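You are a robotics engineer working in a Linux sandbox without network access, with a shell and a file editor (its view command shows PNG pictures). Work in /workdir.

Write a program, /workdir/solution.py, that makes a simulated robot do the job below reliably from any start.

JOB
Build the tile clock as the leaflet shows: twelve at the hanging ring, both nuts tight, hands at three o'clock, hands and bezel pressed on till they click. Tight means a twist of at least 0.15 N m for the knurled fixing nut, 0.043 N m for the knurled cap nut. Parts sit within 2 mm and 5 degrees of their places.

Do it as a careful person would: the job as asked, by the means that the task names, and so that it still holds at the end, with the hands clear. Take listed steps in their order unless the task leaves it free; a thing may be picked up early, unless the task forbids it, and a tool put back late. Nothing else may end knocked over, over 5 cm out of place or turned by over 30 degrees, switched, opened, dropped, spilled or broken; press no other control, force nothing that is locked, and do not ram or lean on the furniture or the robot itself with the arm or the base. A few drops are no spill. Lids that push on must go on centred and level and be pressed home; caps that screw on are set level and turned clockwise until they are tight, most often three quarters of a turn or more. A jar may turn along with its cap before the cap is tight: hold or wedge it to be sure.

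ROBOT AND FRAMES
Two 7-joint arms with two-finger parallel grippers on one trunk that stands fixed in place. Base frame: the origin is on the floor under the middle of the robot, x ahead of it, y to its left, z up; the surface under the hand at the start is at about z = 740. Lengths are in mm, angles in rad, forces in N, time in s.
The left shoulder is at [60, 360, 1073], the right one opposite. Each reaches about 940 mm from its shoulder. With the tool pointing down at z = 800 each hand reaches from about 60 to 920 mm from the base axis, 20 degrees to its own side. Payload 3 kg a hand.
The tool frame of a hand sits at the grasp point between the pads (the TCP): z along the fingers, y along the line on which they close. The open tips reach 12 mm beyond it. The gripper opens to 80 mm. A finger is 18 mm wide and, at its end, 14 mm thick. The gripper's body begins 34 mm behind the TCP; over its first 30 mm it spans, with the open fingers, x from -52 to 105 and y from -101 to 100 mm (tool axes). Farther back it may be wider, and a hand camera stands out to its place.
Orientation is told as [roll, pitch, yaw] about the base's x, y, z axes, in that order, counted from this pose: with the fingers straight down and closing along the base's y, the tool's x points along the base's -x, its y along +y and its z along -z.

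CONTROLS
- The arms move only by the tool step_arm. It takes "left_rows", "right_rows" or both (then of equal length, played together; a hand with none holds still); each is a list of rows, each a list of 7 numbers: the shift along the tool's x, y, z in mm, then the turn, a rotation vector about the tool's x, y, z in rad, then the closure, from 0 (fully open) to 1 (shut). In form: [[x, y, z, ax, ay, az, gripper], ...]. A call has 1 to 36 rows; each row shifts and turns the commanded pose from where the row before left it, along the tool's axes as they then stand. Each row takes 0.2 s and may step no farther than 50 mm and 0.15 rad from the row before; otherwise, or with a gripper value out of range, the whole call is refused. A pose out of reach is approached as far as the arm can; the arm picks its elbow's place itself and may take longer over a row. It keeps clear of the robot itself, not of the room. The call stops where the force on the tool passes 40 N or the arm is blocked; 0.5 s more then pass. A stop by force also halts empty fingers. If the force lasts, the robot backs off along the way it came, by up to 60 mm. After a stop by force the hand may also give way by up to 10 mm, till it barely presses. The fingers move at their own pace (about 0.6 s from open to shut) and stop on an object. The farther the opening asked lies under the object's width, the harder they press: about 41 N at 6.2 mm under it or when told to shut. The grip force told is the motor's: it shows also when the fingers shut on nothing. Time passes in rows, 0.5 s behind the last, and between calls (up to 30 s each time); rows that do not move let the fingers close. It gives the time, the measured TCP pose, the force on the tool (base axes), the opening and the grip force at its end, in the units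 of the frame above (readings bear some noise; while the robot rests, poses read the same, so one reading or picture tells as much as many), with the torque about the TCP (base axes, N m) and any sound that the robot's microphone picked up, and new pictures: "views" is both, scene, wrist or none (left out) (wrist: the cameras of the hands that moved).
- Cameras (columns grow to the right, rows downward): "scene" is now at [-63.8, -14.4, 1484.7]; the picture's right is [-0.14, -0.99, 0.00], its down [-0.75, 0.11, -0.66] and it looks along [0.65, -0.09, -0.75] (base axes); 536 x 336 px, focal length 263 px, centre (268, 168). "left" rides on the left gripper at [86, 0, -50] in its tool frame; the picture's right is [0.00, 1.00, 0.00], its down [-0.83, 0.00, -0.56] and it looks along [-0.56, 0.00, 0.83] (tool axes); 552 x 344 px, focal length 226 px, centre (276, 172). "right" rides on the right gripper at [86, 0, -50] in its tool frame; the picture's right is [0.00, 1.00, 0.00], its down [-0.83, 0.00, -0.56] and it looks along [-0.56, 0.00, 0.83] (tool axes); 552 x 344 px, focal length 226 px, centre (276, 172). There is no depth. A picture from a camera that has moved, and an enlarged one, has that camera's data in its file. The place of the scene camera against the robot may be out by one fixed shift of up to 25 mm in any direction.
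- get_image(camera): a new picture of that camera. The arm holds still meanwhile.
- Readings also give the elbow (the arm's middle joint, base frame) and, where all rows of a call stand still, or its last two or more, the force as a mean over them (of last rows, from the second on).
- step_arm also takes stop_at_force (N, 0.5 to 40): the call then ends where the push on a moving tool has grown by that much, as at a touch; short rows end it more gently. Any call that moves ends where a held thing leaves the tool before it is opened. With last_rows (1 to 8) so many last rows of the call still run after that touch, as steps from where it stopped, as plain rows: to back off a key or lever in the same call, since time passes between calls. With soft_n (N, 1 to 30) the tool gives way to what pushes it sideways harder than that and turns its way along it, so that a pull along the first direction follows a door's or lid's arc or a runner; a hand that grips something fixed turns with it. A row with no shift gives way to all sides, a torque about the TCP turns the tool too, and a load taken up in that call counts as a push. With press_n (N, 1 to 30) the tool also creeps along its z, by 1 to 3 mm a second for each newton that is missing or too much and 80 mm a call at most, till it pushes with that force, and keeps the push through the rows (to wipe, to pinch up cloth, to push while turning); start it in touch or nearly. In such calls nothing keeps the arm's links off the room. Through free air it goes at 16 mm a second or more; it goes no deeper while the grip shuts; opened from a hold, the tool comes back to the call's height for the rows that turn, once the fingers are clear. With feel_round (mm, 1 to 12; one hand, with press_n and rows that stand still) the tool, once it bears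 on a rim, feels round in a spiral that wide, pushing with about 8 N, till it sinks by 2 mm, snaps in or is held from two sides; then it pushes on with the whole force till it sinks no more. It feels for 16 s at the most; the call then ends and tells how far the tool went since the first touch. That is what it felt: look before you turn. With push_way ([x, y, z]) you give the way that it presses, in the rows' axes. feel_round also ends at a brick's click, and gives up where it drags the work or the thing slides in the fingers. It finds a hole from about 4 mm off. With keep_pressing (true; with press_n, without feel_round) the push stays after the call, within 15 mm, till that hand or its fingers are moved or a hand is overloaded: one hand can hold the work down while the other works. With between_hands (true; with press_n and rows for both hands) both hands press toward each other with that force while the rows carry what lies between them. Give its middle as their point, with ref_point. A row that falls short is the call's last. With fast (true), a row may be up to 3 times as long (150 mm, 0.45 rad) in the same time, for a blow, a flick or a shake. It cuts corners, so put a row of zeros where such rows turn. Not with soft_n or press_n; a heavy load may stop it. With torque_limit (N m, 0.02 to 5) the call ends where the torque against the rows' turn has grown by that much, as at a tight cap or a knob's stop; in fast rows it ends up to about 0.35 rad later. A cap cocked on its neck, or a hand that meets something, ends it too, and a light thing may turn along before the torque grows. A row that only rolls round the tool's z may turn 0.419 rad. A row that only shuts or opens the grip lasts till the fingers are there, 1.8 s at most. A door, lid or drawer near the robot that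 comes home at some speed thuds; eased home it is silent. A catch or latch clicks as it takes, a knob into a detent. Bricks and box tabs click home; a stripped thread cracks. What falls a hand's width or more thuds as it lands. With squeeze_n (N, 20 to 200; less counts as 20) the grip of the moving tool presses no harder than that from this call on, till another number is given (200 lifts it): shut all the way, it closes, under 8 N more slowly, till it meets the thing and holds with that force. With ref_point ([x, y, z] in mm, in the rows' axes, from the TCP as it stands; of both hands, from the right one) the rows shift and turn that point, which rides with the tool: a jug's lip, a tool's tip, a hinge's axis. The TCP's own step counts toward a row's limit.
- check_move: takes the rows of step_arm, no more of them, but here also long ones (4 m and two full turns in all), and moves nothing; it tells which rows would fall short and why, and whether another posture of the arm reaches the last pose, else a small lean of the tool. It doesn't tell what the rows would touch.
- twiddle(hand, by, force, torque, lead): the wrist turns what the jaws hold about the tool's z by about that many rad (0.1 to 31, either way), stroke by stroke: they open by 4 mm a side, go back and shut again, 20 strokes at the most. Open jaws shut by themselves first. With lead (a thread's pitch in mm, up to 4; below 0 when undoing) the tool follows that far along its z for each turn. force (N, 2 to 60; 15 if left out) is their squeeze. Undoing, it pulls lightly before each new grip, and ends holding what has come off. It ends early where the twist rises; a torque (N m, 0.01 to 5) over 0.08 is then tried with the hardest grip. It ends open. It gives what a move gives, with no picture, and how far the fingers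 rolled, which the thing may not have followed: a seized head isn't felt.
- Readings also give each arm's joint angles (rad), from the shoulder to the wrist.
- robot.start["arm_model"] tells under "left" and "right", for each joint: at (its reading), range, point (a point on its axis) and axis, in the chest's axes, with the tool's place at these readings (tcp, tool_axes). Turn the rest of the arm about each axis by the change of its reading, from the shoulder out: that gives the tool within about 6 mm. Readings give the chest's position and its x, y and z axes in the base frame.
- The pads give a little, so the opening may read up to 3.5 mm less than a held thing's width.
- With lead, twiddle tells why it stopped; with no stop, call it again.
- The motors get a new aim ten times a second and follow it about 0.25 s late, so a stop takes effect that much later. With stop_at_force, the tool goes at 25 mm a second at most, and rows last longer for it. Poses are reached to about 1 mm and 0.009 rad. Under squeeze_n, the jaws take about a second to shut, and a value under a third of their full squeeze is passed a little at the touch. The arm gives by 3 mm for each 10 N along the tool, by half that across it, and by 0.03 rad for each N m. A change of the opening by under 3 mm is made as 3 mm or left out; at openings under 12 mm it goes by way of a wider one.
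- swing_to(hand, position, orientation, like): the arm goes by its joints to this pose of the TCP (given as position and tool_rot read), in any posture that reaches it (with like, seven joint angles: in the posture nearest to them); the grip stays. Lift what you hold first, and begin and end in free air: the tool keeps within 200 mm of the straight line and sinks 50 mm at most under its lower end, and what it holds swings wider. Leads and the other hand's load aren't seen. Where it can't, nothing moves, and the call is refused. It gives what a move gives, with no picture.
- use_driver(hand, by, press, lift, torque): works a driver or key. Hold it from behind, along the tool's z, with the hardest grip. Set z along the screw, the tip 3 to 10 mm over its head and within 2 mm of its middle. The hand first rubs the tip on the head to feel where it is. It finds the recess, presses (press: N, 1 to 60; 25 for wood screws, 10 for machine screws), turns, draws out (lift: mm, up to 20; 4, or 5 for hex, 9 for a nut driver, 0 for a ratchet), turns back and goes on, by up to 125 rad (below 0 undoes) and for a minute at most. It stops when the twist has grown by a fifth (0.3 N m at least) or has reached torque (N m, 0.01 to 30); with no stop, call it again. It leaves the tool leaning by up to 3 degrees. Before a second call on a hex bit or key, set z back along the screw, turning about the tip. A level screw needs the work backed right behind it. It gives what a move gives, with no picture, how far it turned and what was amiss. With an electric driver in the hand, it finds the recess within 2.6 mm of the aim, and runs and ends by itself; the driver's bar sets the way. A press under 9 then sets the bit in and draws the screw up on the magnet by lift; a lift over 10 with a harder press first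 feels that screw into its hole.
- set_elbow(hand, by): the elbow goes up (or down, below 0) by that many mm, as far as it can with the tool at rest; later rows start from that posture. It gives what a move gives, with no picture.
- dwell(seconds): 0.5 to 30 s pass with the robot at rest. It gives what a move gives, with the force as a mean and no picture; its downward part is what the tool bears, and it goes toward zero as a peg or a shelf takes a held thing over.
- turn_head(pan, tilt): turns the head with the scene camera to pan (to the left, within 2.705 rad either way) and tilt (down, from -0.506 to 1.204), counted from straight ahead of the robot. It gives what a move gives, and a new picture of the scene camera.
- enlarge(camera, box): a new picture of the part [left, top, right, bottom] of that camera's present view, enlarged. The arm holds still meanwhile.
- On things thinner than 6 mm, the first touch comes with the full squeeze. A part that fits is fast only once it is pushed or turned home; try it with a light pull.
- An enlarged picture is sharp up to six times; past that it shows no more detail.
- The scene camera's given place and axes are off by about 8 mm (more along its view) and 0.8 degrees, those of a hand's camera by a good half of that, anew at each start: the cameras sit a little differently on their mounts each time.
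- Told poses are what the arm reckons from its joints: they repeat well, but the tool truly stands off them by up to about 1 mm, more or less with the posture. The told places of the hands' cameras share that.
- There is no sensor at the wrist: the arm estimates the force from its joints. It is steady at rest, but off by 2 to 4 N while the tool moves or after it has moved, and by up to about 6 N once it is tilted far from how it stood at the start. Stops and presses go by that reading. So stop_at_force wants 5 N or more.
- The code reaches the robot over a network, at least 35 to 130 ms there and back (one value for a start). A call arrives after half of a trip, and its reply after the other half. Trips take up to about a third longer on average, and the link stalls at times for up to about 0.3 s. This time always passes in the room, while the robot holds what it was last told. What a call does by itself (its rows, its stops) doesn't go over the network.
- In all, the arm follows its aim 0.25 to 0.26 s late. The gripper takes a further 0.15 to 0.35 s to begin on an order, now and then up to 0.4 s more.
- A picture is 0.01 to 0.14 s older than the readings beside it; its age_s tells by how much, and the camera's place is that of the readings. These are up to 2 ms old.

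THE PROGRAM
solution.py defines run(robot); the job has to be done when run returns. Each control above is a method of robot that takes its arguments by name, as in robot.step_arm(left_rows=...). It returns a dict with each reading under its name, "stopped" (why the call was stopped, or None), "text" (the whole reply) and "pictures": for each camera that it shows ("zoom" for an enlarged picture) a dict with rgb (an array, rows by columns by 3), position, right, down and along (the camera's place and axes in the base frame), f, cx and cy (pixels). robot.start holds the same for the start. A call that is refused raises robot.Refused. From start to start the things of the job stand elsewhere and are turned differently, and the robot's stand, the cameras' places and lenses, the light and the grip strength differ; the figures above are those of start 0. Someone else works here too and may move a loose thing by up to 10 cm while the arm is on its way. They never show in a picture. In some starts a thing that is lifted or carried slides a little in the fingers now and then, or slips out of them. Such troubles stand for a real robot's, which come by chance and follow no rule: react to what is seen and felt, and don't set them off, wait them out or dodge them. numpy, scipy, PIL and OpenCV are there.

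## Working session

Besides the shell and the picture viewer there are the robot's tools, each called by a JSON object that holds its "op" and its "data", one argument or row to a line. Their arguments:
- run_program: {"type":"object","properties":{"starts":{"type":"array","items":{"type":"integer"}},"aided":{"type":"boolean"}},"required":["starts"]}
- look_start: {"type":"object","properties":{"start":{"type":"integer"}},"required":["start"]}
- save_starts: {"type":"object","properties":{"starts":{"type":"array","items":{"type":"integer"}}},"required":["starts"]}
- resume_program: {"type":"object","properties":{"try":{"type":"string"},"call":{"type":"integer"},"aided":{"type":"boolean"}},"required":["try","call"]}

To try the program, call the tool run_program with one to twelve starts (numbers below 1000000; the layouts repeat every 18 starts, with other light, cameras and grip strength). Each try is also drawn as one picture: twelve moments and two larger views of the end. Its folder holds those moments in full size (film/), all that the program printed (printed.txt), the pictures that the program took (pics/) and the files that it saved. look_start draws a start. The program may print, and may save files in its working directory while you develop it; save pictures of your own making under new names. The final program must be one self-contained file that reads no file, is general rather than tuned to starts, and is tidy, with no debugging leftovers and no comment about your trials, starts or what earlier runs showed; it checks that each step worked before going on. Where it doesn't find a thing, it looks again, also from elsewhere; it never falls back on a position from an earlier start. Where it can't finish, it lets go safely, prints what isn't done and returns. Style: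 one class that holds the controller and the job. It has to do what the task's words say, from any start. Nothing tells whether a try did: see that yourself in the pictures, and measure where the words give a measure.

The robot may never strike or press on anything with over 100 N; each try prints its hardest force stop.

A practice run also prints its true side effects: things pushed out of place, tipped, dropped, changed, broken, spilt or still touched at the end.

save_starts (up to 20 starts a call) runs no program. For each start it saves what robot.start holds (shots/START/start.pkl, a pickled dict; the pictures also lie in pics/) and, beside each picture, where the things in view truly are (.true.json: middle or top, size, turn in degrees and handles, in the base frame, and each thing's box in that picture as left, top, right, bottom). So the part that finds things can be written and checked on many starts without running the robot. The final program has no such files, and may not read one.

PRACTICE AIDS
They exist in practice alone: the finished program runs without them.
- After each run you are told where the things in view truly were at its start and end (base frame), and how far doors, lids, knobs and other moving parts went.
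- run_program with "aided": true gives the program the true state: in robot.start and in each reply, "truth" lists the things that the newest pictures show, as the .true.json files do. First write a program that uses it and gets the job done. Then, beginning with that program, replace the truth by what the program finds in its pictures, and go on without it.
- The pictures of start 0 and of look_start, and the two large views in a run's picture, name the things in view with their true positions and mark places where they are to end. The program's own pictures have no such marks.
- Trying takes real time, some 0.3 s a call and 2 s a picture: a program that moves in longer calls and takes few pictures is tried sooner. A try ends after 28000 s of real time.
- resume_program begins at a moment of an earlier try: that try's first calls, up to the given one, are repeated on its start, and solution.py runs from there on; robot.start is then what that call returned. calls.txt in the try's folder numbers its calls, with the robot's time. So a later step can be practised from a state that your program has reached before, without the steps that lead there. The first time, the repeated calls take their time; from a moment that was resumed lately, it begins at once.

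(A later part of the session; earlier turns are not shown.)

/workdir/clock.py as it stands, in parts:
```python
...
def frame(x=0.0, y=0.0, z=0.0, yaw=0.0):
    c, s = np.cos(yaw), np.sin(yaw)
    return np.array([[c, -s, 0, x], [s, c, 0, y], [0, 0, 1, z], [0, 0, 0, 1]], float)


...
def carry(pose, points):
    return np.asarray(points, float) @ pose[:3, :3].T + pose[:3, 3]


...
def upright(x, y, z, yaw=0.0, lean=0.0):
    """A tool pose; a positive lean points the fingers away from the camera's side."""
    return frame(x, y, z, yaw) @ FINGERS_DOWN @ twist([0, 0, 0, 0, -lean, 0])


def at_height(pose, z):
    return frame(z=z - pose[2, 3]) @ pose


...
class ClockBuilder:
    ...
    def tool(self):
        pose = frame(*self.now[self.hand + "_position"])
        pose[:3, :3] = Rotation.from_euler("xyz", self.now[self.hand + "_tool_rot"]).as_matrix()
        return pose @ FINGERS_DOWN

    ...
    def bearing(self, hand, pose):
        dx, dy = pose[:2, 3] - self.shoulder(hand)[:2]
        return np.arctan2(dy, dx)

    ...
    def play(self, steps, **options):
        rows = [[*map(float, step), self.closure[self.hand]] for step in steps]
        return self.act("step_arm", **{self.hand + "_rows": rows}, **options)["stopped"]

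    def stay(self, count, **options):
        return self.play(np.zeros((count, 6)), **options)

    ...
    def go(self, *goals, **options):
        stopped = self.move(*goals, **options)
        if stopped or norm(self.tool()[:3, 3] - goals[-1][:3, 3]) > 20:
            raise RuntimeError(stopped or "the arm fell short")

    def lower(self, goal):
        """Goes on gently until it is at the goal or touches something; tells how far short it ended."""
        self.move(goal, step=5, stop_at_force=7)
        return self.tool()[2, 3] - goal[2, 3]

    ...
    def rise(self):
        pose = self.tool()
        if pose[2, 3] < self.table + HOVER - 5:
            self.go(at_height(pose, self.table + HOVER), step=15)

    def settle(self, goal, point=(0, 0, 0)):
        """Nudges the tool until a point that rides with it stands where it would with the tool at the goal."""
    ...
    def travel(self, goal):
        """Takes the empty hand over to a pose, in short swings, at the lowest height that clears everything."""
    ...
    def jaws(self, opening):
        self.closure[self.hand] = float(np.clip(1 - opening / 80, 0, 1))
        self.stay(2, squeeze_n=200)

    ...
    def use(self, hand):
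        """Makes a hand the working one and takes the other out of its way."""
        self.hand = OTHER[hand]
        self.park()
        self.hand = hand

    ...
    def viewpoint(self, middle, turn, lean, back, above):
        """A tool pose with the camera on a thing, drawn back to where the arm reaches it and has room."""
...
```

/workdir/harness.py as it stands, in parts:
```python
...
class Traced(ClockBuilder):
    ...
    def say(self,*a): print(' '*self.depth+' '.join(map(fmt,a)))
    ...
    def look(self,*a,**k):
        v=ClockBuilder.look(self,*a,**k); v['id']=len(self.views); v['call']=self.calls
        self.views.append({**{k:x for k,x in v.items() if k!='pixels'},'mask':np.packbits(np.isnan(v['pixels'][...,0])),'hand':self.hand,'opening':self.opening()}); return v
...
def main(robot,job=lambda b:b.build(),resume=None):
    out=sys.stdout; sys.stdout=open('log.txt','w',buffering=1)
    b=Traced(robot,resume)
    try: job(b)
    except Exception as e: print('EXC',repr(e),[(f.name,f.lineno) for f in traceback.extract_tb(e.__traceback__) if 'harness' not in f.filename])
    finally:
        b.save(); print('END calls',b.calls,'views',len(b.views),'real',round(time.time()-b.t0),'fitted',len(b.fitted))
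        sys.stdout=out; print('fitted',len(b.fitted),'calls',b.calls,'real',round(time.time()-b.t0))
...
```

```bash
cd /workdir; cat harness.py; cat edit.py; cat tmp/rs.sh tmp/lg.sh tmp/seg.sh; cat tmp/sv.py; cat tmp/ov.py; cat solution.py; ls runs | tail -8
```

```text
"""dev harness: traces ClockBuilder, saves state per call and views"""
import sys,os,time,pickle,traceback,functools,importlib,json
sys.path.insert(0,'/workdir')
import clock
from clock import *
np.set_printoptions(precision=2,suppress=True,linewidth=200)
def u6(P):
    x=untwist(P); x[3:]=np.degrees(x[3:]); return x
def p6(P):
    if P[2,2]<0: P=P@FINGERS_DOWN
    t=np.degrees(untwist(inv(level(P))@P)[3:5])
    return '(%.1f %.1f %.1f|%.1f|%.1f %.1f)'%(*P[:3,3],np.degrees(heading(P)),*t)
def fmt(a):
    if isinstance(a,np.ndarray) and a.shape==(4,4): return p6(a)
    if isinstance(a,(float,np.floating)): return '%.2f'%a
    if isinstance(a,dict): return 'v%s'%a['id'] if 'id' in a else '{..}'
    if isinstance(a,(list,tuple)): return '['+' '.join(map(fmt,a[:20]))+']'
    if isinstance(a,SimpleNamespace): return next((k for k,v in THINGS.items() if v is a),'shape')
    if isinstance(a,np.ndarray): return str(a) if a.size<7 else 'arr'
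    return str(a)
STATE=('lens','mount','closure','hand','table','snaps','places','fitted','load','held')
QUIET={'act','tool','opening','shoulder','bearing','wrist_turn','reach','obstacles','clearance','strain','between','play','stay','move','go','look','look_at','covered','project','sample','search','match','misses','softened','dial','viewpoint','fit_case','use','park','rise','jaws','ground','holding','seat','riders','room','note','spare_reach','free_spots','draw_case_near','everything','posture','swing','nearer_hand'}
class Traced(ClockBuilder):
    def __init__(self,robot,resume=None):
        self.calls=0; self.depth=0; self.views=[]; self.t0=time.time(); self.states={}
        if resume:
            d,n=resume; d=[x for x in os.listdir('/workdir/runs') if x.startswith(d)][0]
            S=pickle.load(open(f'/workdir/runs/{d}/states.pkl','rb'))
            robot.start=dict(robot.start); robot.start['pictures']=S['lens']
        ClockBuilder.__init__(self,robot)
        if resume:
            self.__dict__.update(pickle.loads(S[n])); self.calls=n
            if 'table' in self.__dict__: t=self.__dict__.pop('table'); self.heights={'left':t,'right':t+1}
    def say(self,*a): print(' '*self.depth+' '.join(map(fmt,a)))
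    def act(self,control,**args):
        self.states[self.calls]=pickle.dumps({k:v for k,v in self.__dict__.items() if k not in ('robot','now','lens','views','states','calls','depth','t0')})
        r=ClockBuilder.act(self,control,**args); self.calls+=1
        extra={k:v for k,v in args.items() if k not in('left_rows','right_rows','box','camera','hand','squeeze_n')}
        if r.get('stopped') or r.get('heard') or control=='twiddle' or 'press_n' in extra:
            self.say(f'#{self.calls}',control,str(extra),self.tool(),'F',str(self.now[self.hand+'_contact_force']),'w',self.opening(),'|',str(r.get('stopped'))[:110].replace('stopped in ',''),'| heard',r.get('heard'),r.get('fingers rolled',''))
        return r
    def look(self,*a,**k):
        v=ClockBuilder.look(self,*a,**k); v['id']=len(self.views); v['call']=self.calls
        self.views.append({**{k:x for k,x in v.items() if k!='pixels'},'mask':np.packbits(np.isnan(v['pixels'][...,0])),'hand':self.hand,'opening':self.opening()}); return v
    def save(self):
        self.states[self.calls]=pickle.dumps({k:v for k,v in self.__dict__.items() if k not in ('robot','now','lens','views','states','calls','depth','t0')})
        pickle.dump({**self.states,'lens':self.lens},open('states.pkl','wb'))
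        pickle.dump([{**v,'rgb':cv2.imencode('.png',v['rgb'])[1]} for v in self.views],open('views.pkl','wb'))
def traced(name):
    f=getattr(ClockBuilder,name)
    @functools.wraps(f)
    def g(self,*a,**k):
        leaf=name in('fit','read','lower','settle','plan','travel')
        if not leaf and name not in('spot','spot_case'): self.say(f'#{self.calls} t{self.now["clock"]:.0f} r{time.time()-self.t0:.0f}',self.hand[0].upper(),name,*a)
        self.depth+=1
        try: r=f(self,*a,**k)
        except RuntimeError as e:
            if not getattr(e,'told',0): self.say('!!',name,e,self.tool(),str(self.now[self.hand+'_joint angles'])); e.told=1
            raise
        finally: self.depth-=1
        if name=='fit': self.say('fit',a[0],a[1],r[0],r[1],'d',inv(a[2])@r[1])
        elif name in('settle','travel'): self.say(name,self.tool(),'err',str(self.tool()[:3,3]-a[0][:3,3]),'q',str(np.array(self.now[self.hand+'_joint angles'])))
        elif name=='plan':
            if sys._getframe(1).f_code.co_name=='install': self.say('plan',r.strain,r.hand,r.grip)
        elif leaf: self.say(name,*a[:1],'->',r)
        elif r is not None and not isinstance(r,dict) and name not in('spot','glance','spot_case'): self.say(' ->',r)
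        if name in('pick','check_load'): self.say(' held',FINGERS_DOWN@self.held,'w',self.opening(),self.now[self.hand+'_grasp_force'])
        if name=='calibrate': self.say(' mount',str(u6(inv(CAMERA_MOUNT)@self.mount[self.hand])),self.places['case'])
        return r
    return g
for n,f in list(vars(ClockBuilder).items()):
    if callable(f) and not n.startswith('_') and n not in QUIET and not isinstance(f,staticmethod): setattr(Traced,n,traced(n))
def main(robot,job=lambda b:b.build(),resume=None):
    out=sys.stdout; sys.stdout=open('log.txt','w',buffering=1)
    b=Traced(robot,resume)
    try: job(b)
    except Exception as e: print('EXC',repr(e),[(f.name,f.lineno) for f in traceback.extract_tb(e.__traceback__) if 'harness' not in f.filename])
    finally:
        b.save(); print('END calls',b.calls,'views',len(b.views),'real',round(time.time()-b.t0),'fitted',len(b.fitted))
        sys.stdout=out; print('fitted',len(b.fitted),'calls',b.calls,'real',round(time.time()-b.t0))
def load(run):
    d=sorted(x for x in os.listdir('/workdir/runs') if x.startswith(run))[-1]
    V=pickle.load(open(f'/workdir/runs/{d}/views.pkl','rb'))
    for v in V: v['rgb']=cv2.imdecode(v['rgb'],1)
    return V,pickle.load(open(f'/workdir/runs/{d}/states.pkl','rb'))
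def full(v):
    m=np.unpackbits(v['mask'])[:v['rgb'].shape[0]*v['rgb'].shape[1]].reshape(v['rgb'].shape[:2])
    return {**v,'pixels':np.where(m[...,None],np.nan,gaussian_filter(v['rgb'].astype(float),(.9,.9,0)))}
def offline(S,call):
    b=ClockBuilder.__new__(ClockBuilder); b.__dict__.update(pickle.loads(S[call])); return b
"""helpers for editing clock.py: sub(old,new), method(name,text) replaces a method, after(name,text) inserts"""
import re
P='/workdir/clock.py'
def sub(a,b,n=1):
    s=open(P).read(); assert s.count(a)>=1,('missing',a); assert n==0 or s.count(a)==n,(s.count(a),a); open(P,'w').write(s.replace(a,b))
def span(s,name):
    m=re.search(r'(    @staticmethod\n)?    def '+name+r'\(',s); assert m,name
    e=re.search(r'\n\n(    def |    @|    # ---|\ndef )',s[m.end():]); return m.start(),m.end()+e.start()+1
def method(name,text):
    s=open(P).read(); a,b=span(s,name); t=text.strip('\n')
    open(P,'w').write(s[:a]+(t+'\n' if t else '')+s[b+(0 if t else 1):])
def after(name,text):
    s=open(P).read(); a,b=span(s,name); open(P,'w').write(s[:b]+'\n'+text.strip('\n')+'\n'+s[b:])
# rs.sh [run call]: write the dev solution.py (resume or from scratch)
cd /workdir
if [ -n "$1" ]; then r=",resume=('$1',$2)"; fi
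printf "import sys; sys.path.insert(0,'/workdir')\nfrom harness import *\ndef run(robot): main(robot$r)\n" > solution.py
python3 -c "import harness"
# brief log: lg.sh [run prefix] [width]
d=$(ls -d /workdir/runs/${1}* | tail -1)
grep -E 'EXC|mount|install|step_arm|twiddle|->.*\[[0-9]|!!|Error|END|slide |recover|set_down|^[a-zA-Z]' $d/log.txt | grep -v 'recognise\|as much as was asked.*heard None' | sed -e 's/| heard None *$//' -e "s/step_arm {'stop_at_force': 7}/stop/" -e 's/row [0-9]* (\(left\|right\) hand): //' -e 's/^ *//' | cut -c1-${2:-150} | awk '/^->/{printf " %s",$0; next} {printf "\n%s",$0}'; echo
# seg.sh run fromcall tocall : detailed log between two call numbers
d=$(ls -d /workdir/runs/${1}* | tail -1)
awk -v a=$2 -v b=$3 '{if(match($0,/#[0-9]+/)) c=substr($0,RSTART+1,RLENGTH-1)+0} c>=a&&c<=b' $d/log.txt | grep -v 'travel (\|read v\|release\|fetch\|track_case\|check_load\|glance\|sink' | sed -e 's/ q \[.*//' -e 's/| row [0-9]* ([a-z]* hand): the force on the tool changed by as much as was asked.*| heard/|/' -e "s/step_arm {'stop_at_force': 7}/stop/" -e 's/^ *//' -e 's/ d (.*//' | uniq | cut -c1-${4:-140}
import sys; sys.path.insert(0,'/workdir')
from harness import *
from vis import hcat,show
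V,_=load('' if len(sys.argv)<2 or sys.argv[1]=='-' else sys.argv[1])
if len(sys.argv)>2: V=eval('V['+sys.argv[2]+']') if ':' in sys.argv[2] else [V[int(i)] for i in sys.argv[2].split(',')]
n=int(sys.argv[3]) if len(sys.argv)>3 else 4
w=1480//n if n>2 else 700
S=[cv2.putText(cv2.resize(v['rgb'],(w,w*344//552),interpolation=cv2.INTER_AREA),str(v['id']),(3,14),0,.5,(0,255,0),1) for v in V]
while len(S)%n: S.append(S[0]*0)
show('/workdir/tmp/a.png',np.vstack([hcat(S[i:i+n]) for i in range(0,len(S),n)]))
import sys; sys.path.insert(0,'/workdir')
from harness import *
from vis import hcat,show
def draw(b,v,shape,pose,sc=2,col=(0,255,0),im=None):
    if im is None: im=cv2.resize(v['rgb'],None,fx=sc,fy=sc,interpolation=cv2.INTER_CUBIC)
    e=shape.edges.copy(); eye=carry(inv(pose),v['eye'][:3,3]); e[:,2]-=e[:,9]*(np.sum((eye-e[:,:3])*e[:,3:6],1)>0)
    for u in (b.project(v,carry(pose,e[:,:3]))+.5)*sc-.5: cv2.circle(im,tuple(np.rint(u).astype(int).tolist()),1,col,-1)
    return im
import sys; sys.path.insert(0,'/workdir')
from harness import *
def run(robot): main(robot,resume=('031',412))
025_start0
026_start0
027_start0
028_start0
029_start0
030_start0
031_start1
032_start1
```

```bash
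cd /workdir; bash tmp/seg.sh 032 432 570 190; ls runs/032_start1; cat runs/032_start1/printed.txt | tail -5
```

```text
#432 t579 r22 L install fixing nut
#432 t579 r22 L pick fixing nut (0.0 0.0 13.0|-90.0|0.0 0.0)
fit [v6] fixing nut 0.85 (563.7 324.7 754.6|11.6|0.3 -0.1)
fit [v6] fixing nut 0.85 (563.7 324.7 754.6|11.6|0.1 -0.0)
lower (563.7 324.7 783.6|-78.4|0.0 0.0) -> -0.54
fit [v6 v7] fixing nut 0.88 (563.8 324.6 754.7|11.6|0.4 -0.1)
fit [v6 v7] fixing nut 0.90 (563.7 325.0 754.9|11.6|1.5 -0.1)
lower (563.8 324.6 767.7|-78.4|0.0 0.0) -> 0.02
settle (563.8 324.3 767.7|-78.4|-0.1 -0.4) err [ 0.02 -0.28  0.02]
held (-0.3 0.0 -12.9|90.1|0.8 -0.2) w 22.80 32.70
#442 t594 r31 L offer (0.0 0.0 11.0|0.0|0.0 0.0) 10.50
#442 t594 r31 L convey (629.2 -76.8 788.7|-82.7|-0.2 -0.8)
fit [v8] shape 0.85 (629.2 -76.6 764.9|7.4|0.0 -0.0)
fit [v9] fixing nut 0.90 (631.3 -75.5 808.8|7.7|0.1 0.3)
fit [v9] fixing nut 0.26 (631.8 -75.3 803.1|7.7|0.0 0.1)
fit [v9] fixing nut 0.53 (631.5 -75.3 802.0|7.7|-0.1 0.1)
held (-0.3 -0.2 -12.6|90.1|1.0 0.0) w 22.80 32.90
lower (629.4 -76.6 799.0|-82.7|0.0 -1.0) -> -0.92
settle (629.6 -76.9 798.9|-82.4|-0.4 -0.8) err [ 0.21 -0.27 -0.12]
#449 stop (629.4 -76.7 798.1|-82.4|0.1 -0.9) F [1.4, -1.0, -0.3] w 22.80 | None 
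lower (629.6 -76.9 786.5|-82.4|-0.4 -0.8) -> 11.59
#450 stop (629.4 -76.7 798.1|-82.4|0.1 -0.9) F [2.1, -0.5, -0.6] w 22.80 | None 
lower (629.4 -76.7 786.5|-82.4|0.1 -0.9) -> 11.59
#451 t608 r44 L screw fixing nut
settle (629.7 -77.1 797.7|-37.9|-0.3 0.1) err [ 0.53 -0.49 -0.19]
#456 twiddle {'by': 8, 'lead': 1.5, 'force': 20, 'torque': 0.2} (628.6 -76.8 795.7|-136.3|-0.3 -0.4) F [3.2, -0.3, 1.8] w 35.70 | None | heard None 7.99
settle (629.6 -76.8 795.6|-37.3|0.0 0.0) err [ 0.43 -0.19 -0.38]
#460 twiddle {'by': 8, 'lead': 1.5, 'force': 20, 'torque': 0.2} (629.1 -76.2 794.4|-135.8|-0.5 0.1) F [1.3, -0.9, 0.8] w 36.70 | None | heard None 7.99
settle (629.5 -76.5 794.3|-37.5|-0.3 0.2) err [0.33 0.11 0.23]
#462 twiddle {'by': 8, 'lead': 1.5, 'force': 20, 'torque': 0.2} (628.7 -76.3 792.7|-136.1|-0.2 -0.4) F [4.0, 1.3, 0.4] w 36.70 | None | heard None 7.99
settle (629.7 -77.0 792.4|-37.6|0.1 0.0) err [ 0.53 -0.39  0.23]
#467 twiddle {'by': 8, 'lead': 1.5, 'force': 20, 'torque': 0.2} (629.0 -76.1 791.3|-136.0|-0.4 0.1) F [2.0, 1.0, -0.3] w 36.70 | None | heard None 7.99
settle (628.6 -76.6 790.4|-37.4|-0.2 -0.3) err [-0.57  0.01  0.14]
#473 twiddle {'by': 8, 'lead': 1.5, 'force': 20, 'torque': 0.2} (628.6 -76.3 788.9|-135.5|0.1 -0.1) F [0.7, 2.1, -0.6] w 36.70 | None | heard None 7.99
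settle (629.5 -76.1 789.0|-37.7|-0.1 -0.1) err [0.33 0.51 0.11]
#481 t796 r209 L measure fixing nut
fit [v10] shape 0.84 (628.6 -76.2 764.6|7.3|-0.0 -0.0)
fit [v11] fixing nut 0.72 (628.5 -76.6 774.9|7.3|0.3 0.0)
-> [0.72 (-0.2 -0.4 10.2|-0.0|0.3 0.0)]
#484 t798 r211 L install bezel
#487 t804 r213 R pick bezel (-47.5 82.3 20.0|30.0|0.0 0.0)
fit [v12] bezel 0.96 (568.5 -528.0 741.0|-0.0|-0.2 -0.2)
fit [v12] bezel 0.96 (568.5 -528.0 741.0|-0.0|-0.1 -0.2)
lower (521.0 -445.7 775.0|30.0|0.0 0.0) -> -0.72
fit [v12 v13] bezel 0.85 (568.5 -528.0 741.0|-0.0|-0.2 -0.2)
fit [v12 v13] bezel 0.86 (568.5 -528.0 741.0|-0.0|-0.2 -0.2)
lower (521.0 -445.7 761.0|30.0|0.0 0.0) -> 0.58
settle (521.2 -445.5 760.5|30.0|-0.1 -0.0) err [ 0.24  0.2  -0.52]
held (0.1 -95.0 -19.7|-29.8|-0.1 -0.1) w 16.00 33.10
#497 t816 r221 R offer (0.0 0.0 -4.0|40.0|0.0 0.0) 6
#497 t816 r221 R convey (536.0 -55.2 780.5|77.1|0.2 0.1)
fit [v14] shape 0.52 (629.5 -75.6 763.9|7.2|0.0 -0.0)
fit [v15] bezel 0.77 (628.7 -76.4 805.7|47.2|0.3 1.2)
fit [v15] bezel 0.80 (628.6 -76.4 805.8|47.2|0.3 1.2)
fit [v15] bezel 0.44 (629.1 -77.1 800.0|47.2|0.3 -0.6)
held (0.4 -94.5 -20.8|-29.8|0.5 0.8) w 16.00 32.90
lower (537.0 -54.9 792.8|77.0|-0.8 -0.4) -> 0.01
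settle (537.3 -54.4 793.2|76.9|-0.8 -0.3) err [0.28 0.46 0.41]
#503 stop (537.1 -55.0 782.7|76.8|-1.1 -0.4) F [-0.3, -1.2, -0.9] w 16.00 | None 
lower (537.3 -54.4 777.3|76.9|-0.8 -0.3) -> 5.37
#504 stop (537.0 -54.9 782.6|76.7|-1.1 -0.4) F [-0.2, -0.5, -1.1] w 16.00 | None 
lower (537.1 -55.0 777.3|76.8|-1.1 -0.4) -> 5.27
#505 t830 r238 R measure bezel
fit [v16] shape 0.64 (629.9 -75.6 763.4|7.2|-0.0 0.0)
fit [v17] bezel 0.69 (629.5 -75.6 760.6|7.2|-0.2 0.6)
-> [0.69 (-0.4 0.1 -2.8|0.0|-0.2 0.6)]
#508 t831 r240 R press bezel
lower (724.2 -63.7 801.9|24.0|0.0 0.0) -> 1.13
settle (724.0 -64.0 802.4|24.1|-0.0 0.1) err [-0.18 -0.33  0.53]
lower (724.2 -63.7 787.9|24.0|0.0 0.0) -> 2.63
#517 step_arm {'press_n': 12} (724.7 -62.9 789.7|24.1|-0.0 -0.5) F [-5.3, -2.8, 13.6] w 0.00 | None | heard None 
#518 step_arm {'press_n': 18} (724.7 -62.9 789.6|24.2|-0.1 -0.6) F [-4.9, -3.5, 18.0] w 0.00 | None | heard None 
#519 step_arm {'press_n': 24} (724.9 -62.7 789.6|24.2|-0.1 -0.6) F [-7.6, -4.9, 23.2] w 0.00 | None | heard None 
#520 step_arm {'press_n': 30} (725.2 -62.5 789.5|24.3|-0.1 -0.6) F [-11.2, -6.5, 30.5] w 0.00 | None | heard None 
lower (535.7 -87.5 801.9|29.8|0.0 0.0) -> -0.77
settle (535.9 -87.6 801.4|29.9|0.2 0.2) err [ 0.23 -0.13 -0.47]
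lower (535.7 -87.5 787.9|29.8|0.0 0.0) -> 2.03
#530 step_arm {'press_n': 12} (536.4 -86.7 789.3|29.9|-0.1 -0.4) F [-3.9, -1.9, 12.9] w 0.00 | None | heard None 
#531 step_arm {'press_n': 18} (536.5 -86.6 789.2|29.8|-0.1 -0.6) F [-3.5, -2.9, 17.3] w 0.00 | None | heard None 
#532 step_arm {'press_n': 24} (536.5 -86.5 789.2|29.8|-0.1 -0.7) F [-6.2, -2.7, 25.8] w 0.00 | None | heard None 
#533 step_arm {'press_n': 30} (536.7 -86.4 789.2|29.8|-0.1 -0.7) F [-7.6, -3.6, 30.3] w 0.00 | None | heard None 
lower (618.0 18.7 801.9|34.2|0.0 0.0) -> -0.37
settle (618.4 19.1 801.6|34.4|0.0 0.0) err [ 0.37  0.42 -0.27]
lower (618.0 18.7 787.9|34.2|0.0 0.0) -> 2.23
#545 step_arm {'press_n': 12} (619.2 19.2 789.6|34.3|0.0 -0.1) F [-3.8, -1.7, 11.8] w 0.00 | None | heard None 
#546 step_arm {'press_n': 18} (619.4 19.4 789.6|34.3|-0.1 -0.2) F [-3.9, -3.2, 17.1] w 0.00 | None | heard None 
#547 step_arm {'press_n': 24} (619.6 19.6 789.5|34.2|-0.1 -0.2) F [-7.3, -5.4, 24.8] w 0.00 | None | heard None 
#548 step_arm {'press_n': 30} (619.8 19.9 789.7|34.2|-0.1 -0.3) F [-8.7, -5.2, 30.3] w 0.00 | None | heard None 
lower (641.8 -169.8 801.9|18.1|0.0 0.0) -> -0.17
settle (642.1 -169.9 801.8|17.8|-0.2 -0.2) err [ 0.27 -0.08 -0.07]
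lower (641.8 -169.8 787.9|18.1|0.0 0.0) -> 2.23
#557 step_arm {'press_n': 12} (643.2 -169.7 789.6|18.3|0.1 -0.2) F [-2.6, -1.8, 11.7] w 0.00 | None | heard None 
#558 step_arm {'press_n': 18} (643.4 -169.5 789.5|18.3|0.2 -0.2) F [-5.0, -2.4, 17.5] w 0.00 | None | heard None 
#559 step_arm {'press_n': 24} (643.6 -169.5 789.5|18.4|0.2 -0.3) F [-4.5, -1.6, 22.7] w 0.00 | None | heard None 
#560 step_arm {'press_n': 30} (643.8 -169.4 789.4|18.5|0.2 -0.3) F [-8.0, -2.9, 30.9] w 0.00 | None | heard None 
#560 t909 r307 R measure bezel
fit [v18] shape 0.69 (630.3 -74.9 763.6|7.2|-0.0 0.0)
fit [v19] bezel 0.70 (629.6 -74.5 760.1|7.2|-0.4 0.1)
-> [0.70 (-0.7 0.5 -3.4|0.0|-0.4 0.1)]
#563 t910 r309 R install hour hand
#567 t916 r312 L pick hour hand (0.0 0.0 12.7|-0.0|0.0 0.0)
fit [v20] hour hand 0.90 (584.6 406.1 759.4|11.5|0.2 -0.2)
fit [v20] hour hand 0.89 (584.6 406.1 759.5|11.5|0.0 -0.1)
lower (584.6 406.1 788.1|11.5|0.0 0.0) -> -0.04
fit [v20 v21] hour hand 0.80 (584.3 406.3 759.2|11.7|0.2 -0.2)
fit [v20 v21] hour hand 0.79 (585.5 406.4 757.6|11.6|0.4 -1.5)
lower (584.3 406.3 771.9|11.7|0.0 0.0) -> -0.65
settle (584.2 405.8 771.6|11.5|-0.4 0.1) err [-0.13 -0.48 -0.35]
held (0.2 0.0 -12.4|0.2|0.6 -0.3) w 13.90 33.00
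calls.txt
film
film.png
log.txt
pics
printed.txt
solution.py
states.pkl
views.pkl
fitted 19 calls 694 real 680
```

View /workdir/start0/pics/000_scene.png

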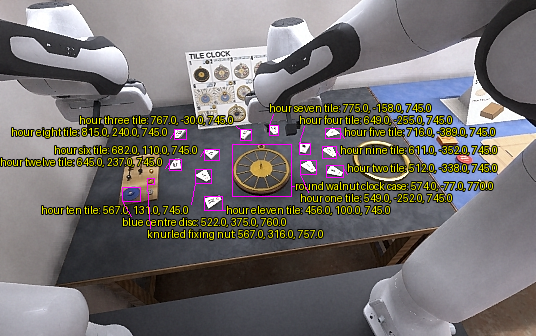

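```bash
cd /workdir; cat > solution.py <<'EOF'
import sys; sys.path.insert(0,'/workdir')
from harness import *
def truth(b,pts,m=2):
    orig=b.robot.enlarge
    got={}
    class P:
        def __getattr__(s,n):
            def f(**k):
                r=getattr(R,n)(**k); got['r']=r; return r
            return f
    R=b.robot; b.robot=P()
    try: b.look(pts,m)
    finally: b.robot=R
    for t in got['r'].get('truth',[]):
        if any(w in str(t) for w in('bezel','case','nut')): print('TRUTH',{k:v for k,v in t.items() if k!='box'} if isinstance(t,dict) else t)
    if isinstance(got['r'].get('truth'),dict): print(got['r']['truth'])
def job(b):
    b.rise()
    c=b.places['case']
    truth(b,carry(c,[(-60,80,10),(-50,90,10)]))
    truth(b,carry(c,[(0,0,10),(5,5,10)]))
    b.use('right'); b.jaws(0)
    spot=c@frame(-95,0,12.5)
    touch=upright(*spot[:2,3],spot[2,3]+12,b.bearing('right',spot))
    b.travel(at_height(touch,840))
    b.lower(frame(z=6)@touch); b.settle(frame(z=6)@touch); b.lower(frame(z=-2)@touch)
    b.stay(10,press_n=30)
    for k in range(6):
        r=b.play([[0,0,0.7,0,0,0]]+[[0]*6]*3)
        b.say('push',b.tool(),str(b.now['right_contact_force']),r,b.now.get('heard'))
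        if r: break
    b.rise()
    truth(b,carry(c,[(-60,80,10),(-50,90,10)]))
    truth(b,carry(c,[(-95,0,10),(-90,5,10)]))
def run(robot): main(robot,job,resume=('032',505))
EOF
sed -n 500,507p runs/032_start1/calls.txt | cut -c1-200
```

```text
500 822.4 s enlarge
501 824.7 s step_arm
502 825.5 s step_arm
503 827.1 s step_arm
504 828.4 s step_arm
505 829.9 s step_arm
506 831.3 s step_arm
507 831.5 s enlarge
```

{"op": "resume_program", "data": {
  "try": "032_start1",
  "call": 505,
  "aided": true
}}

```text
start 1: the program ran to its end; ended at 852 s after 17 calls; force stops 0; side effects: none; picture: runs/033_start1/film.png
truly, at the start (base frame, mm): round walnut clock case middle [646.0, -73.0, 770.0], turned -83.0 degrees; hour one tile middle [466.0, -128.0, 745.0], turned -72.0 degrees; hour two tile middle [447.0, -288.0, 745.0], turned -82.0 degrees; hour three tile middle [634.0, 131.0, 745.0], turned -96.0 degrees; hour four tile middle [650.0, -244.0, 745.0], turned -111.0 degrees; hour five tile middle [774.0, -377.0, 745.0], turned 84.0 degrees; hour six tile middle [723.0, 102.0, 745.0], turned -56.0 degrees; hour seven tile middle [741.0, -245.0, 745.0], turned -84.0 degrees; hour eight tile middle [781.0, 213.0, 745.0], turned -91.0 degrees; hour nine tile middle [643.0, -359.0, 745.0], turned 162.0 degrees; hour ten tile middle [462.0, 197.0, 745.0], turned -158.0 degrees; hour eleven tile middle [448.0, 40.0, 745.0], turned -88.0 degrees; hour twelve tile middle [595.0, 216.0, 745.0], turned -12.0 degrees; blue centre disc middle [513.0, 378.0, 760.0], turned -79.0 degrees; thick steel washer middle [517.0, 315.0, 758.0], turned -79.0 degrees; knurled fixing nut middle [564.0, 325.0, 757.0], turned -79.0 degrees
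truly, at the end (base frame, mm): round walnut clock case middle [645.0, -74.0, 770.0], turned -83.0 degrees; hour one tile middle [689.0, -101.0, 765.0], turned -113.0 degrees; hour two tile middle [668.0, -127.0, 765.0], turned -143.0 degrees; hour three tile middle [637.0, -140.0, 765.0], turned -173.0 degrees; hour four tile middle [604.0, -135.0, 765.0], turned 157.0 degrees; hour five tile middle [578.0, -114.0, 765.0], turned 127.0 degrees; hour six tile middle [565.0, -84.0, 765.0], turned 97.0 degrees; hour seven tile middle [569.0, -50.0, 765.0], turned 67.0 degrees; hour eight tile middle [591.0, -24.0, 765.0], turned 37.0 degrees; hour nine tile middle [622.0, -11.0, 765.0], turned 7.0 degrees; hour ten tile middle [655.0, -16.0, 765.0], turned -23.0 degrees; hour eleven tile middle [681.0, -36.0, 765.0], turned -53.0 degrees; hour twelve tile middle [694.0, -68.0, 765.0], turned -83.0 degrees; blue centre disc middle [629.0, -76.0, 768.0], turned -148.0 degrees; thick steel washer middle [630.0, -76.0, 773.0], turned -96.0 degrees; knurled fixing nut middle [629.0, -76.0, 778.0], turned -121.0 degrees
fitted 15 calls 522 real 35
```

```bash
cd /workdir; cut -c1-330 runs/033_start1/log.txt; python3 tmp/sv.py 033 0:4 2
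```

```text
TRUTH {'name': 'round walnut clock case', 'centre': [645.0, -74.0, 770.0], 'size': [212.0, 244.0, 61.0], 'yaw': -83.0, 'tilt': 0, 'foot_top_z': [740.0, 801.0]}
TRUTH {'name': 'knurled fixing nut', 'centre': [629.0, -76.0, 778.0], 'size': [24.0, 24.0, 7.0], 'yaw': -121.0, 'tilt': 0, 'foot_top_z': [775.0, 782.0]}
TRUTH {'name': 'round walnut clock case', 'centre': [645.0, -74.0, 770.0], 'size': [212.0, 244.0, 61.0], 'yaw': -83.0, 'tilt': 0, 'foot_top_z': [740.0, 801.0]}
TRUTH {'name': 'knurled fixing nut', 'centre': [629.0, -76.0, 778.0], 'size': [24.0, 24.0, 7.0], 'yaw': -121.0, 'tilt': 0, 'foot_top_z': [775.0, 782.0]}
travel (534.8 -87.9 845.1|29.8|0.1 -0.2) err [-0.43 -0.39  5.1 ] q [ 0.51  0.37  0.01  2.23 -0.    0.54  0.  ]
lower (535.2 -87.5 794.4|29.8|0.0 0.0) -> -0.50
settle (535.3 -87.7 793.9|30.0|-0.3 0.2) err [ 0.07 -0.19 -0.5 ] q [ 0.51  0.49  0.01  2.21 -0.02  0.45  0.01]
 #512 step_arm {'stop_at_force': 7} (535.4 -87.2 790.3|29.5|0.1 -0.2) F [-1.4, -1.5, 2.5] w 0.00 | row 2 (right hand): the force on the tool changed by as much as was asked; the commanded pose now l | heard None 
lower (535.2 -87.5 786.4|29.8|0.0 0.0) -> 3.90
#513 step_arm {'press_n': 30} (535.4 -87.2 789.2|29.4|0.0 -0.6) F [-10.8, -7.6, 30.2] w 0.00 | None | heard None 
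push (535.5 -87.1 789.2|29.4|0.0 -0.6) [-10.4, -7.5, 30.0] None None
push (535.5 -87.0 789.2|29.4|0.0 -0.7) [-9.0, -6.2, 31.4] None None
push (535.6 -86.9 789.2|29.4|0.0 -0.7) [-8.8, -5.9, 31.2] None None
push (535.7 -86.9 789.2|29.4|-0.0 -0.8) [-9.8, -6.5, 33.7] None None
push (535.8 -86.8 789.2|29.3|-0.0 -0.8) [-10.6, -7.1, 35.8] None None
push (535.9 -86.7 789.2|29.3|-0.0 -0.8) [-10.3, -6.9, 35.7] None None
TRUTH {'name': 'round walnut clock case', 'centre': [645.0, -74.0, 770.0], 'size': [212.0, 244.0, 61.0], 'yaw': -83.0, 'tilt': 0, 'foot_top_z': [740.0, 801.0]}
TRUTH {'name': 'knurled fixing nut', 'centre': [629.0, -76.0, 778.0], 'size': [24.0, 24.0, 7.0], 'yaw': -121.0, 'tilt': 0, 'foot_top_z': [775.0, 782.0]}
TRUTH {'name': 'round walnut clock case', 'centre': [645.0, -74.0, 770.0], 'size': [212.0, 244.0, 61.0], 'yaw': -83.0, 'tilt': 0, 'foot_top_z': [740.0, 801.0]}
TRUTH {'name': 'knurled fixing nut', 'centre': [629.0, -76.0, 778.0], 'size': [24.0, 24.0, 7.0], 'yaw': -121.0, 'tilt': 0, 'foot_top_z': [775.0, 782.0]}
END calls 522 views 4 real 35 fitted 15
```

View /workdir/tmp/a.png

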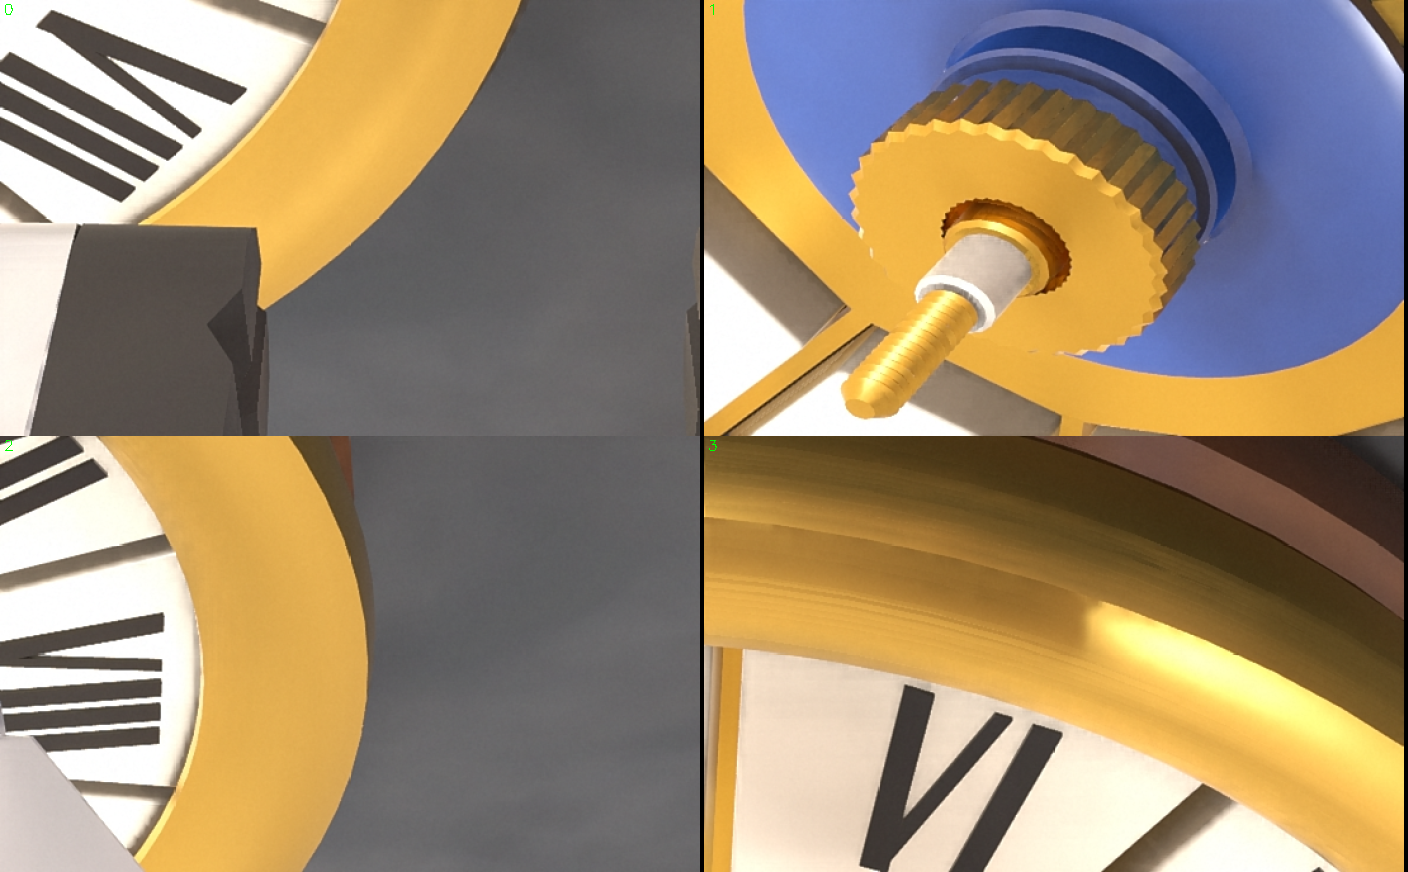

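```bash
cd /workdir; ls tmp/*.png pics | head -40; ls runs/00[1-4]*/pics | head -60
```

```text
tmp/a.png
tmp/b.png
tmp/c.png
tmp/lay.png
tmp/mont0.png
tmp/mont1.png

pics:
runs/002_start1/pics:
000_left.json
000_left.png
000_right.json
000_right.png
000_scene.json
000_scene.png

runs/003_start0/pics:
000_left.json
000_left.png
000_right.json
000_right.png
000_scene.json
000_scene.png
001_left.json
001_left.png
001_right.json
001_right.png
001_scene.json
001_scene.png
002_zoom.json
002_zoom.png
003_zoom.json
003_zoom.png
004_zoom.json
004_zoom.png
005_zoom.json
005_zoom.png
006_zoom.json
006_zoom.png
007_zoom.json
007_zoom.png
008_zoom.json
008_zoom.png
009_zoom.json
009_zoom.png

runs/004_start0/pics:
000_left.json
000_left.png
000_right.json
000_right.png
000_scene.json
000_scene.png
005_zoom.json
005_zoom.png
006_zoom.json
006_zoom.png
011_zoom.json
011_zoom.png
012_zoom.json
012_zoom.png
017_zoom.json
017_zoom.png
018_zoom.json
018_zoom.png
024_zoom.json
024_zoom.png
025_zoom.json
```

```bash
cd /workdir; cat > tmp/x.py <<'EOF'
from harness import *
def truth(b,pts=None,m=2,words=('bezel',)):
    got={}
    class P:
        def __getattr__(s,n):
            def f(**k):
                r=getattr(R,n)(**k); got['r']=r; return r
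            return f
    R=b.robot; b.robot=P()
    try: b.look(pts,m)
    finally: b.robot=R
    T=got['r'].get('truth',[])
    print('truth n',len(T),[{k:v for k,v in t.items() if k not in('box','size')} for t in T if any(w in t['name'] for w in words)])
EOF
cat > solution.py <<'EOF'
import sys; sys.path.insert(0,'/workdir'); sys.path.insert(0,'/workdir/tmp')
from x import *
def job(b):
    b.rise()
    c=b.places['case']; L=b.places['leaflet']
    b.use('right'); b.jaws(80)
    b.travel(b.viewpoint(L@frame(40,0,100),0,0.6,260,170))
    truth(b)
    for y in (100,-100): 
        for z in (50,): truth(b,carry(L,[(20,y-100,0),(20,y+100,0),(60,y,130)]),0)
    # side look at the seam
    p=c@frame(yaw=-2.3)@frame(104,0,-3)
    b.travel(at_height(upright(*p[:2,3],0,b.bearing('right',p),0.0),860)@frame(0,0,0))
    truth(b)
    v=b.viewpoint(p,0,1.1,170,45)
    b.say('vp',v)
    b.travel(at_height(v,900)); b.go(v,step=10)
    truth(b); truth(b,carry(p,[(0,-12,-10),(0,12,16)]),2)
def run(robot): main(robot,job,resume=('032',505))
EOF
```

```text
(no output)
```

{"op": "resume_program", "data": {
  "try": "032_start1",
  "call": 505,
  "aided": true
}}

```text
start 1: the program ran to its end; ended at 839 s after 11 calls; force stops 0; side effects: none; picture: runs/034_start1/film.png
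truly, at the start (base frame, mm): round walnut clock case middle [646.0, -73.0, 770.0], turned -83.0 degrees; hour one tile middle [466.0, -128.0, 745.0], turned -72.0 degrees; hour two tile middle [447.0, -288.0, 745.0], turned -82.0 degrees; hour three tile middle [634.0, 131.0, 745.0], turned -96.0 degrees; hour four tile middle [650.0, -244.0, 745.0], turned -111.0 degrees; hour five tile middle [774.0, -377.0, 745.0], turned 84.0 degrees; hour six tile middle [723.0, 102.0, 745.0], turned -56.0 degrees; hour seven tile middle [741.0, -245.0, 745.0], turned -84.0 degrees; hour eight tile middle [781.0, 213.0, 745.0], turned -91.0 degrees; hour nine tile middle [643.0, -359.0, 745.0], turned 162.0 degrees; hour ten tile middle [462.0, 197.0, 745.0], turned -158.0 degrees; hour eleven tile middle [448.0, 40.0, 745.0], turned -88.0 degrees; hour twelve tile middle [595.0, 216.0, 745.0], turned -12.0 degrees; blue centre disc middle [513.0, 378.0, 760.0], turned -79.0 degrees; thick steel washer middle [517.0, 315.0, 758.0], turned -79.0 degrees; knurled fixing nut middle [564.0, 325.0, 757.0], turned -79.0 degrees
truly, at the end (base frame, mm): round walnut clock case middle [645.0, -74.0, 770.0], turned -83.0 degrees; hour one tile middle [689.0, -101.0, 765.0], turned -113.0 degrees; hour two tile middle [668.0, -127.0, 765.0], turned -143.0 degrees; hour three tile middle [637.0, -141.0, 765.0], turned -173.0 degrees; hour four tile middle [604.0, -135.0, 765.0], turned 157.0 degrees; hour five tile middle [577.0, -115.0, 765.0], turned 127.0 degrees; hour six tile middle [565.0, -84.0, 765.0], turned 97.0 degrees; hour seven tile middle [569.0, -50.0, 765.0], turned 67.0 degrees; hour eight tile middle [590.0, -24.0, 765.0], turned 37.0 degrees; hour nine tile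 middle [621.0, -11.0, 765.0], turned 7.0 degrees; hour ten tile middle [654.0, -16.0, 765.0], turned -23.0 degrees; hour eleven tile middle [681.0, -36.0, 765.0], turned -53.0 degrees; hour twelve tile middle [693.0, -68.0, 765.0], turned -83.0 degrees; blue centre disc middle [629.0, -77.0, 768.0], turned -148.0 degrees; thick steel washer middle [629.0, -76.0, 773.0], turned -96.0 degrees; knurled fixing nut middle [629.0, -76.0, 778.0], turned -121.0 degrees
fitted 15 calls 515 real 8
```

```bash
cd /workdir; cut -c1-330 runs/034_start1/log.txt; python3 tmp/sv.py 034 0:6 2
```

```text
travel (712.1 -120.9 1018.0|19.9|-0.1 -34.3) err [ 0.14  0.72 -0.13] q [ 0.36  0.3  -0.01  2.04 -0.    0.2   0.01]
truth n 16 [{'name': 'gilt bezel ring', 'centre': [629.0, -76.0, 770.0], 'yaw': -141.0, 'tilt': 0, 'foot_top_z': [761.0, 778.0]}]
truth n 16 [{'name': 'gilt bezel ring', 'centre': [629.0, -76.0, 770.0], 'yaw': -141.0, 'tilt': 0, 'foot_top_z': [761.0, 778.0]}]
truth n 16 [{'name': 'gilt bezel ring', 'centre': [629.0, -76.0, 770.0], 'yaw': -141.0, 'tilt': 0, 'foot_top_z': [761.0, 778.0]}]
travel (569.7 -161.4 859.6|21.3|0.2 0.0) err [-0.73 -0.16 -0.4 ] q [ 0.36  0.33  0.01  2.24 -0.    0.57  0.  ]
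truth n 16 []
vp (489.9 -192.6 859.9|21.3|0.0 -63.0)
EXC Refused('it found no way there; nothing moved') [('job', 17), ('travel', 429), ('swing', 412), ('act', 268), ('call', 67), ('_answer', 53)]
END calls 515 views 4 real 8 fitted 15
```

View /workdir/tmp/a.png

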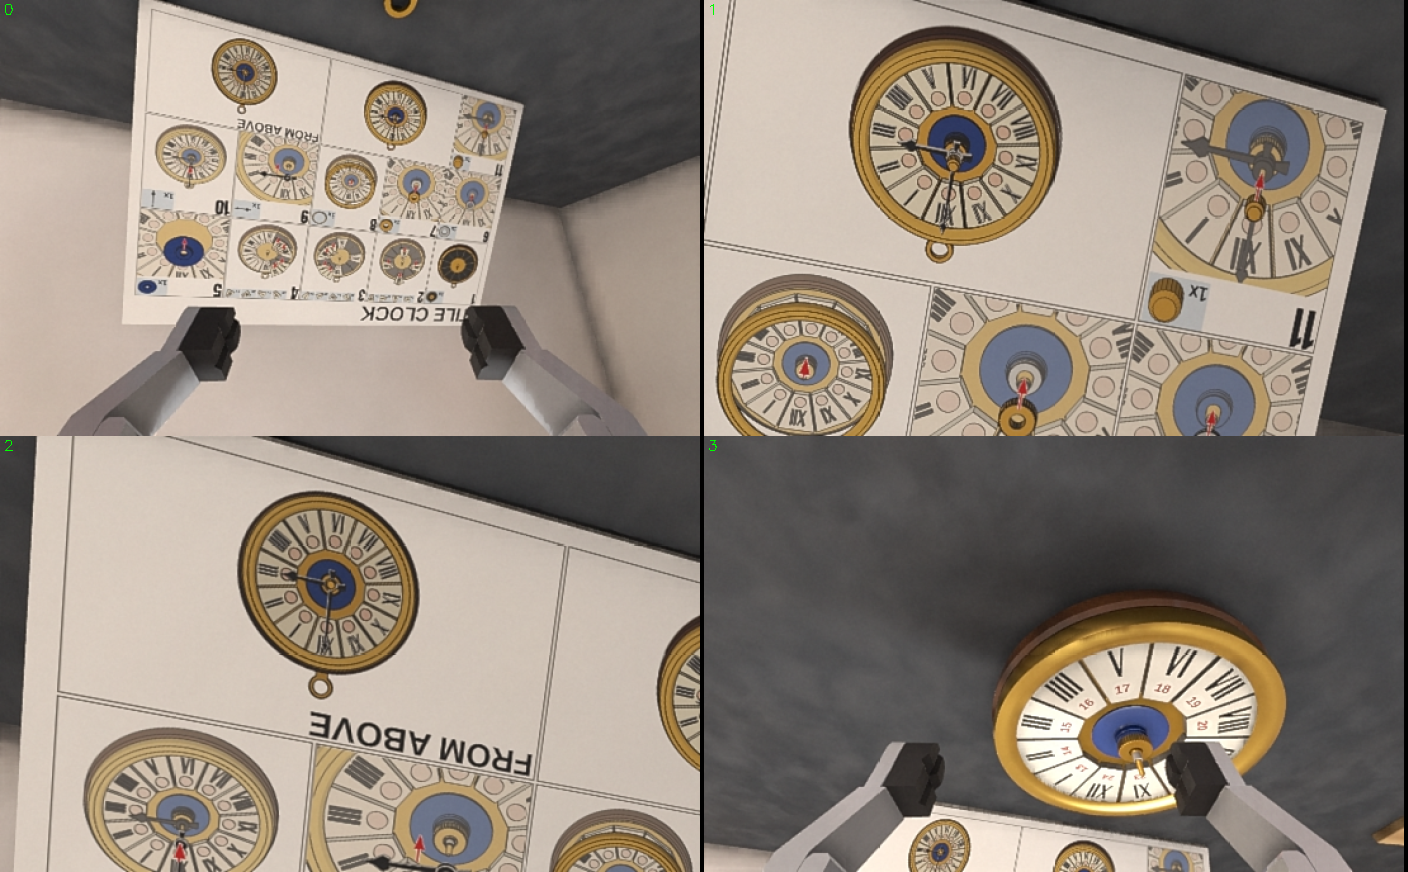

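```bash
cd /workdir
cat > solution.py <<'EOF'
import sys; sys.path.insert(0,'/workdir'); sys.path.insert(0,'/workdir/tmp')
from x import *
def job(b):
    b.rise()
    c=b.places['case']; L=b.places['leaflet']
    yaw=(b.bearing('left',c)+b.bearing('right',c))/2
    T={h:upright(*carry(frame(*c[:3,3],yaw),(0,95*SIDE[h],13+12)),yaw-SIDE[h]*np.pi/2) for h in HANDS}
    for h in ('right','left'):
        b.hand=h; b.jaws(0)
        b.travel(at_height(T[h],840))
        b.lower(frame(z=6)@T[h]); b.settle(frame(z=6)@T[h]); b.lower(T[h])
    for f in (6,9,12,15,18,24,30):
        r=b.act('step_arm',press_n=f,left_rows=[[0]*6+[1]]*6,right_rows=[[0]*6+[1]]*6)
        print(f,[(r[h+'_position'],r[h+'_contact_force']) for h in HANDS],r.get('heard'))
        if r.get('heard'): break
    print(r['text'])
    for h in HANDS:
        b.hand=h; b.rise()
    b.use('right'); b.jaws(80)
    b.travel(b.viewpoint(L@frame(40,0,100),0,0.6,260,170))
    truth(b)
def run(robot): main(robot,job,resume=('032',505))
EOF
```

```text
(no output)
```

{"op": "resume_program", "data": {
  "try": "032_start1",
  "call": 505,
  "aided": true
}}

```text
start 1: the program ran to its end; ended at 877 s after 32 calls; force stops 0; side effects: none; picture: runs/035_start1/film.png
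truly, at the start (base frame, mm): round walnut clock case middle [646.0, -73.0, 770.0], turned -83.0 degrees; hour one tile middle [466.0, -128.0, 745.0], turned -72.0 degrees; hour two tile middle [447.0, -288.0, 745.0], turned -82.0 degrees; hour three tile middle [634.0, 131.0, 745.0], turned -96.0 degrees; hour four tile middle [650.0, -244.0, 745.0], turned -111.0 degrees; hour five tile middle [774.0, -377.0, 745.0], turned 84.0 degrees; hour six tile middle [723.0, 102.0, 745.0], turned -56.0 degrees; hour seven tile middle [741.0, -245.0, 745.0], turned -84.0 degrees; hour eight tile middle [781.0, 213.0, 745.0], turned -91.0 degrees; hour nine tile middle [643.0, -359.0, 745.0], turned 162.0 degrees; hour ten tile middle [462.0, 197.0, 745.0], turned -158.0 degrees; hour eleven tile middle [448.0, 40.0, 745.0], turned -88.0 degrees; hour twelve tile middle [595.0, 216.0, 745.0], turned -12.0 degrees; blue centre disc middle [513.0, 378.0, 760.0], turned -79.0 degrees; thick steel washer middle [517.0, 315.0, 758.0], turned -79.0 degrees; knurled fixing nut middle [564.0, 325.0, 757.0], turned -79.0 degrees
truly, at the end (base frame, mm): round walnut clock case middle [645.0, -74.0, 770.0], turned -83.0 degrees; hour one tile middle [689.0, -101.0, 765.0], turned -113.0 degrees; hour two tile middle [668.0, -127.0, 765.0], turned -143.0 degrees; hour three tile middle [637.0, -140.0, 765.0], turned -173.0 degrees; hour four tile middle [604.0, -135.0, 765.0], turned 157.0 degrees; hour five tile middle [577.0, -115.0, 765.0], turned 127.0 degrees; hour six tile middle [565.0, -84.0, 765.0], turned 97.0 degrees; hour seven tile middle [569.0, -50.0, 765.0], turned 67.0 degrees; hour eight tile middle [590.0, -24.0, 765.0], turned 37.0 degrees; hour nine tile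 middle [621.0, -11.0, 765.0], turned 7.0 degrees; hour ten tile middle [654.0, -16.0, 765.0], turned -23.0 degrees; hour eleven tile middle [681.0, -36.0, 765.0], turned -53.0 degrees; hour twelve tile middle [694.0, -68.0, 765.0], turned -83.0 degrees; blue centre disc middle [629.0, -76.0, 768.0], turned -148.0 degrees; knurled fixing nut middle [629.0, -76.0, 778.0], turned -121.0 degrees; short spade hand middle [604.0, 411.0, 760.0], turned 11.0 degrees
fitted 15 calls 537 real 57
```

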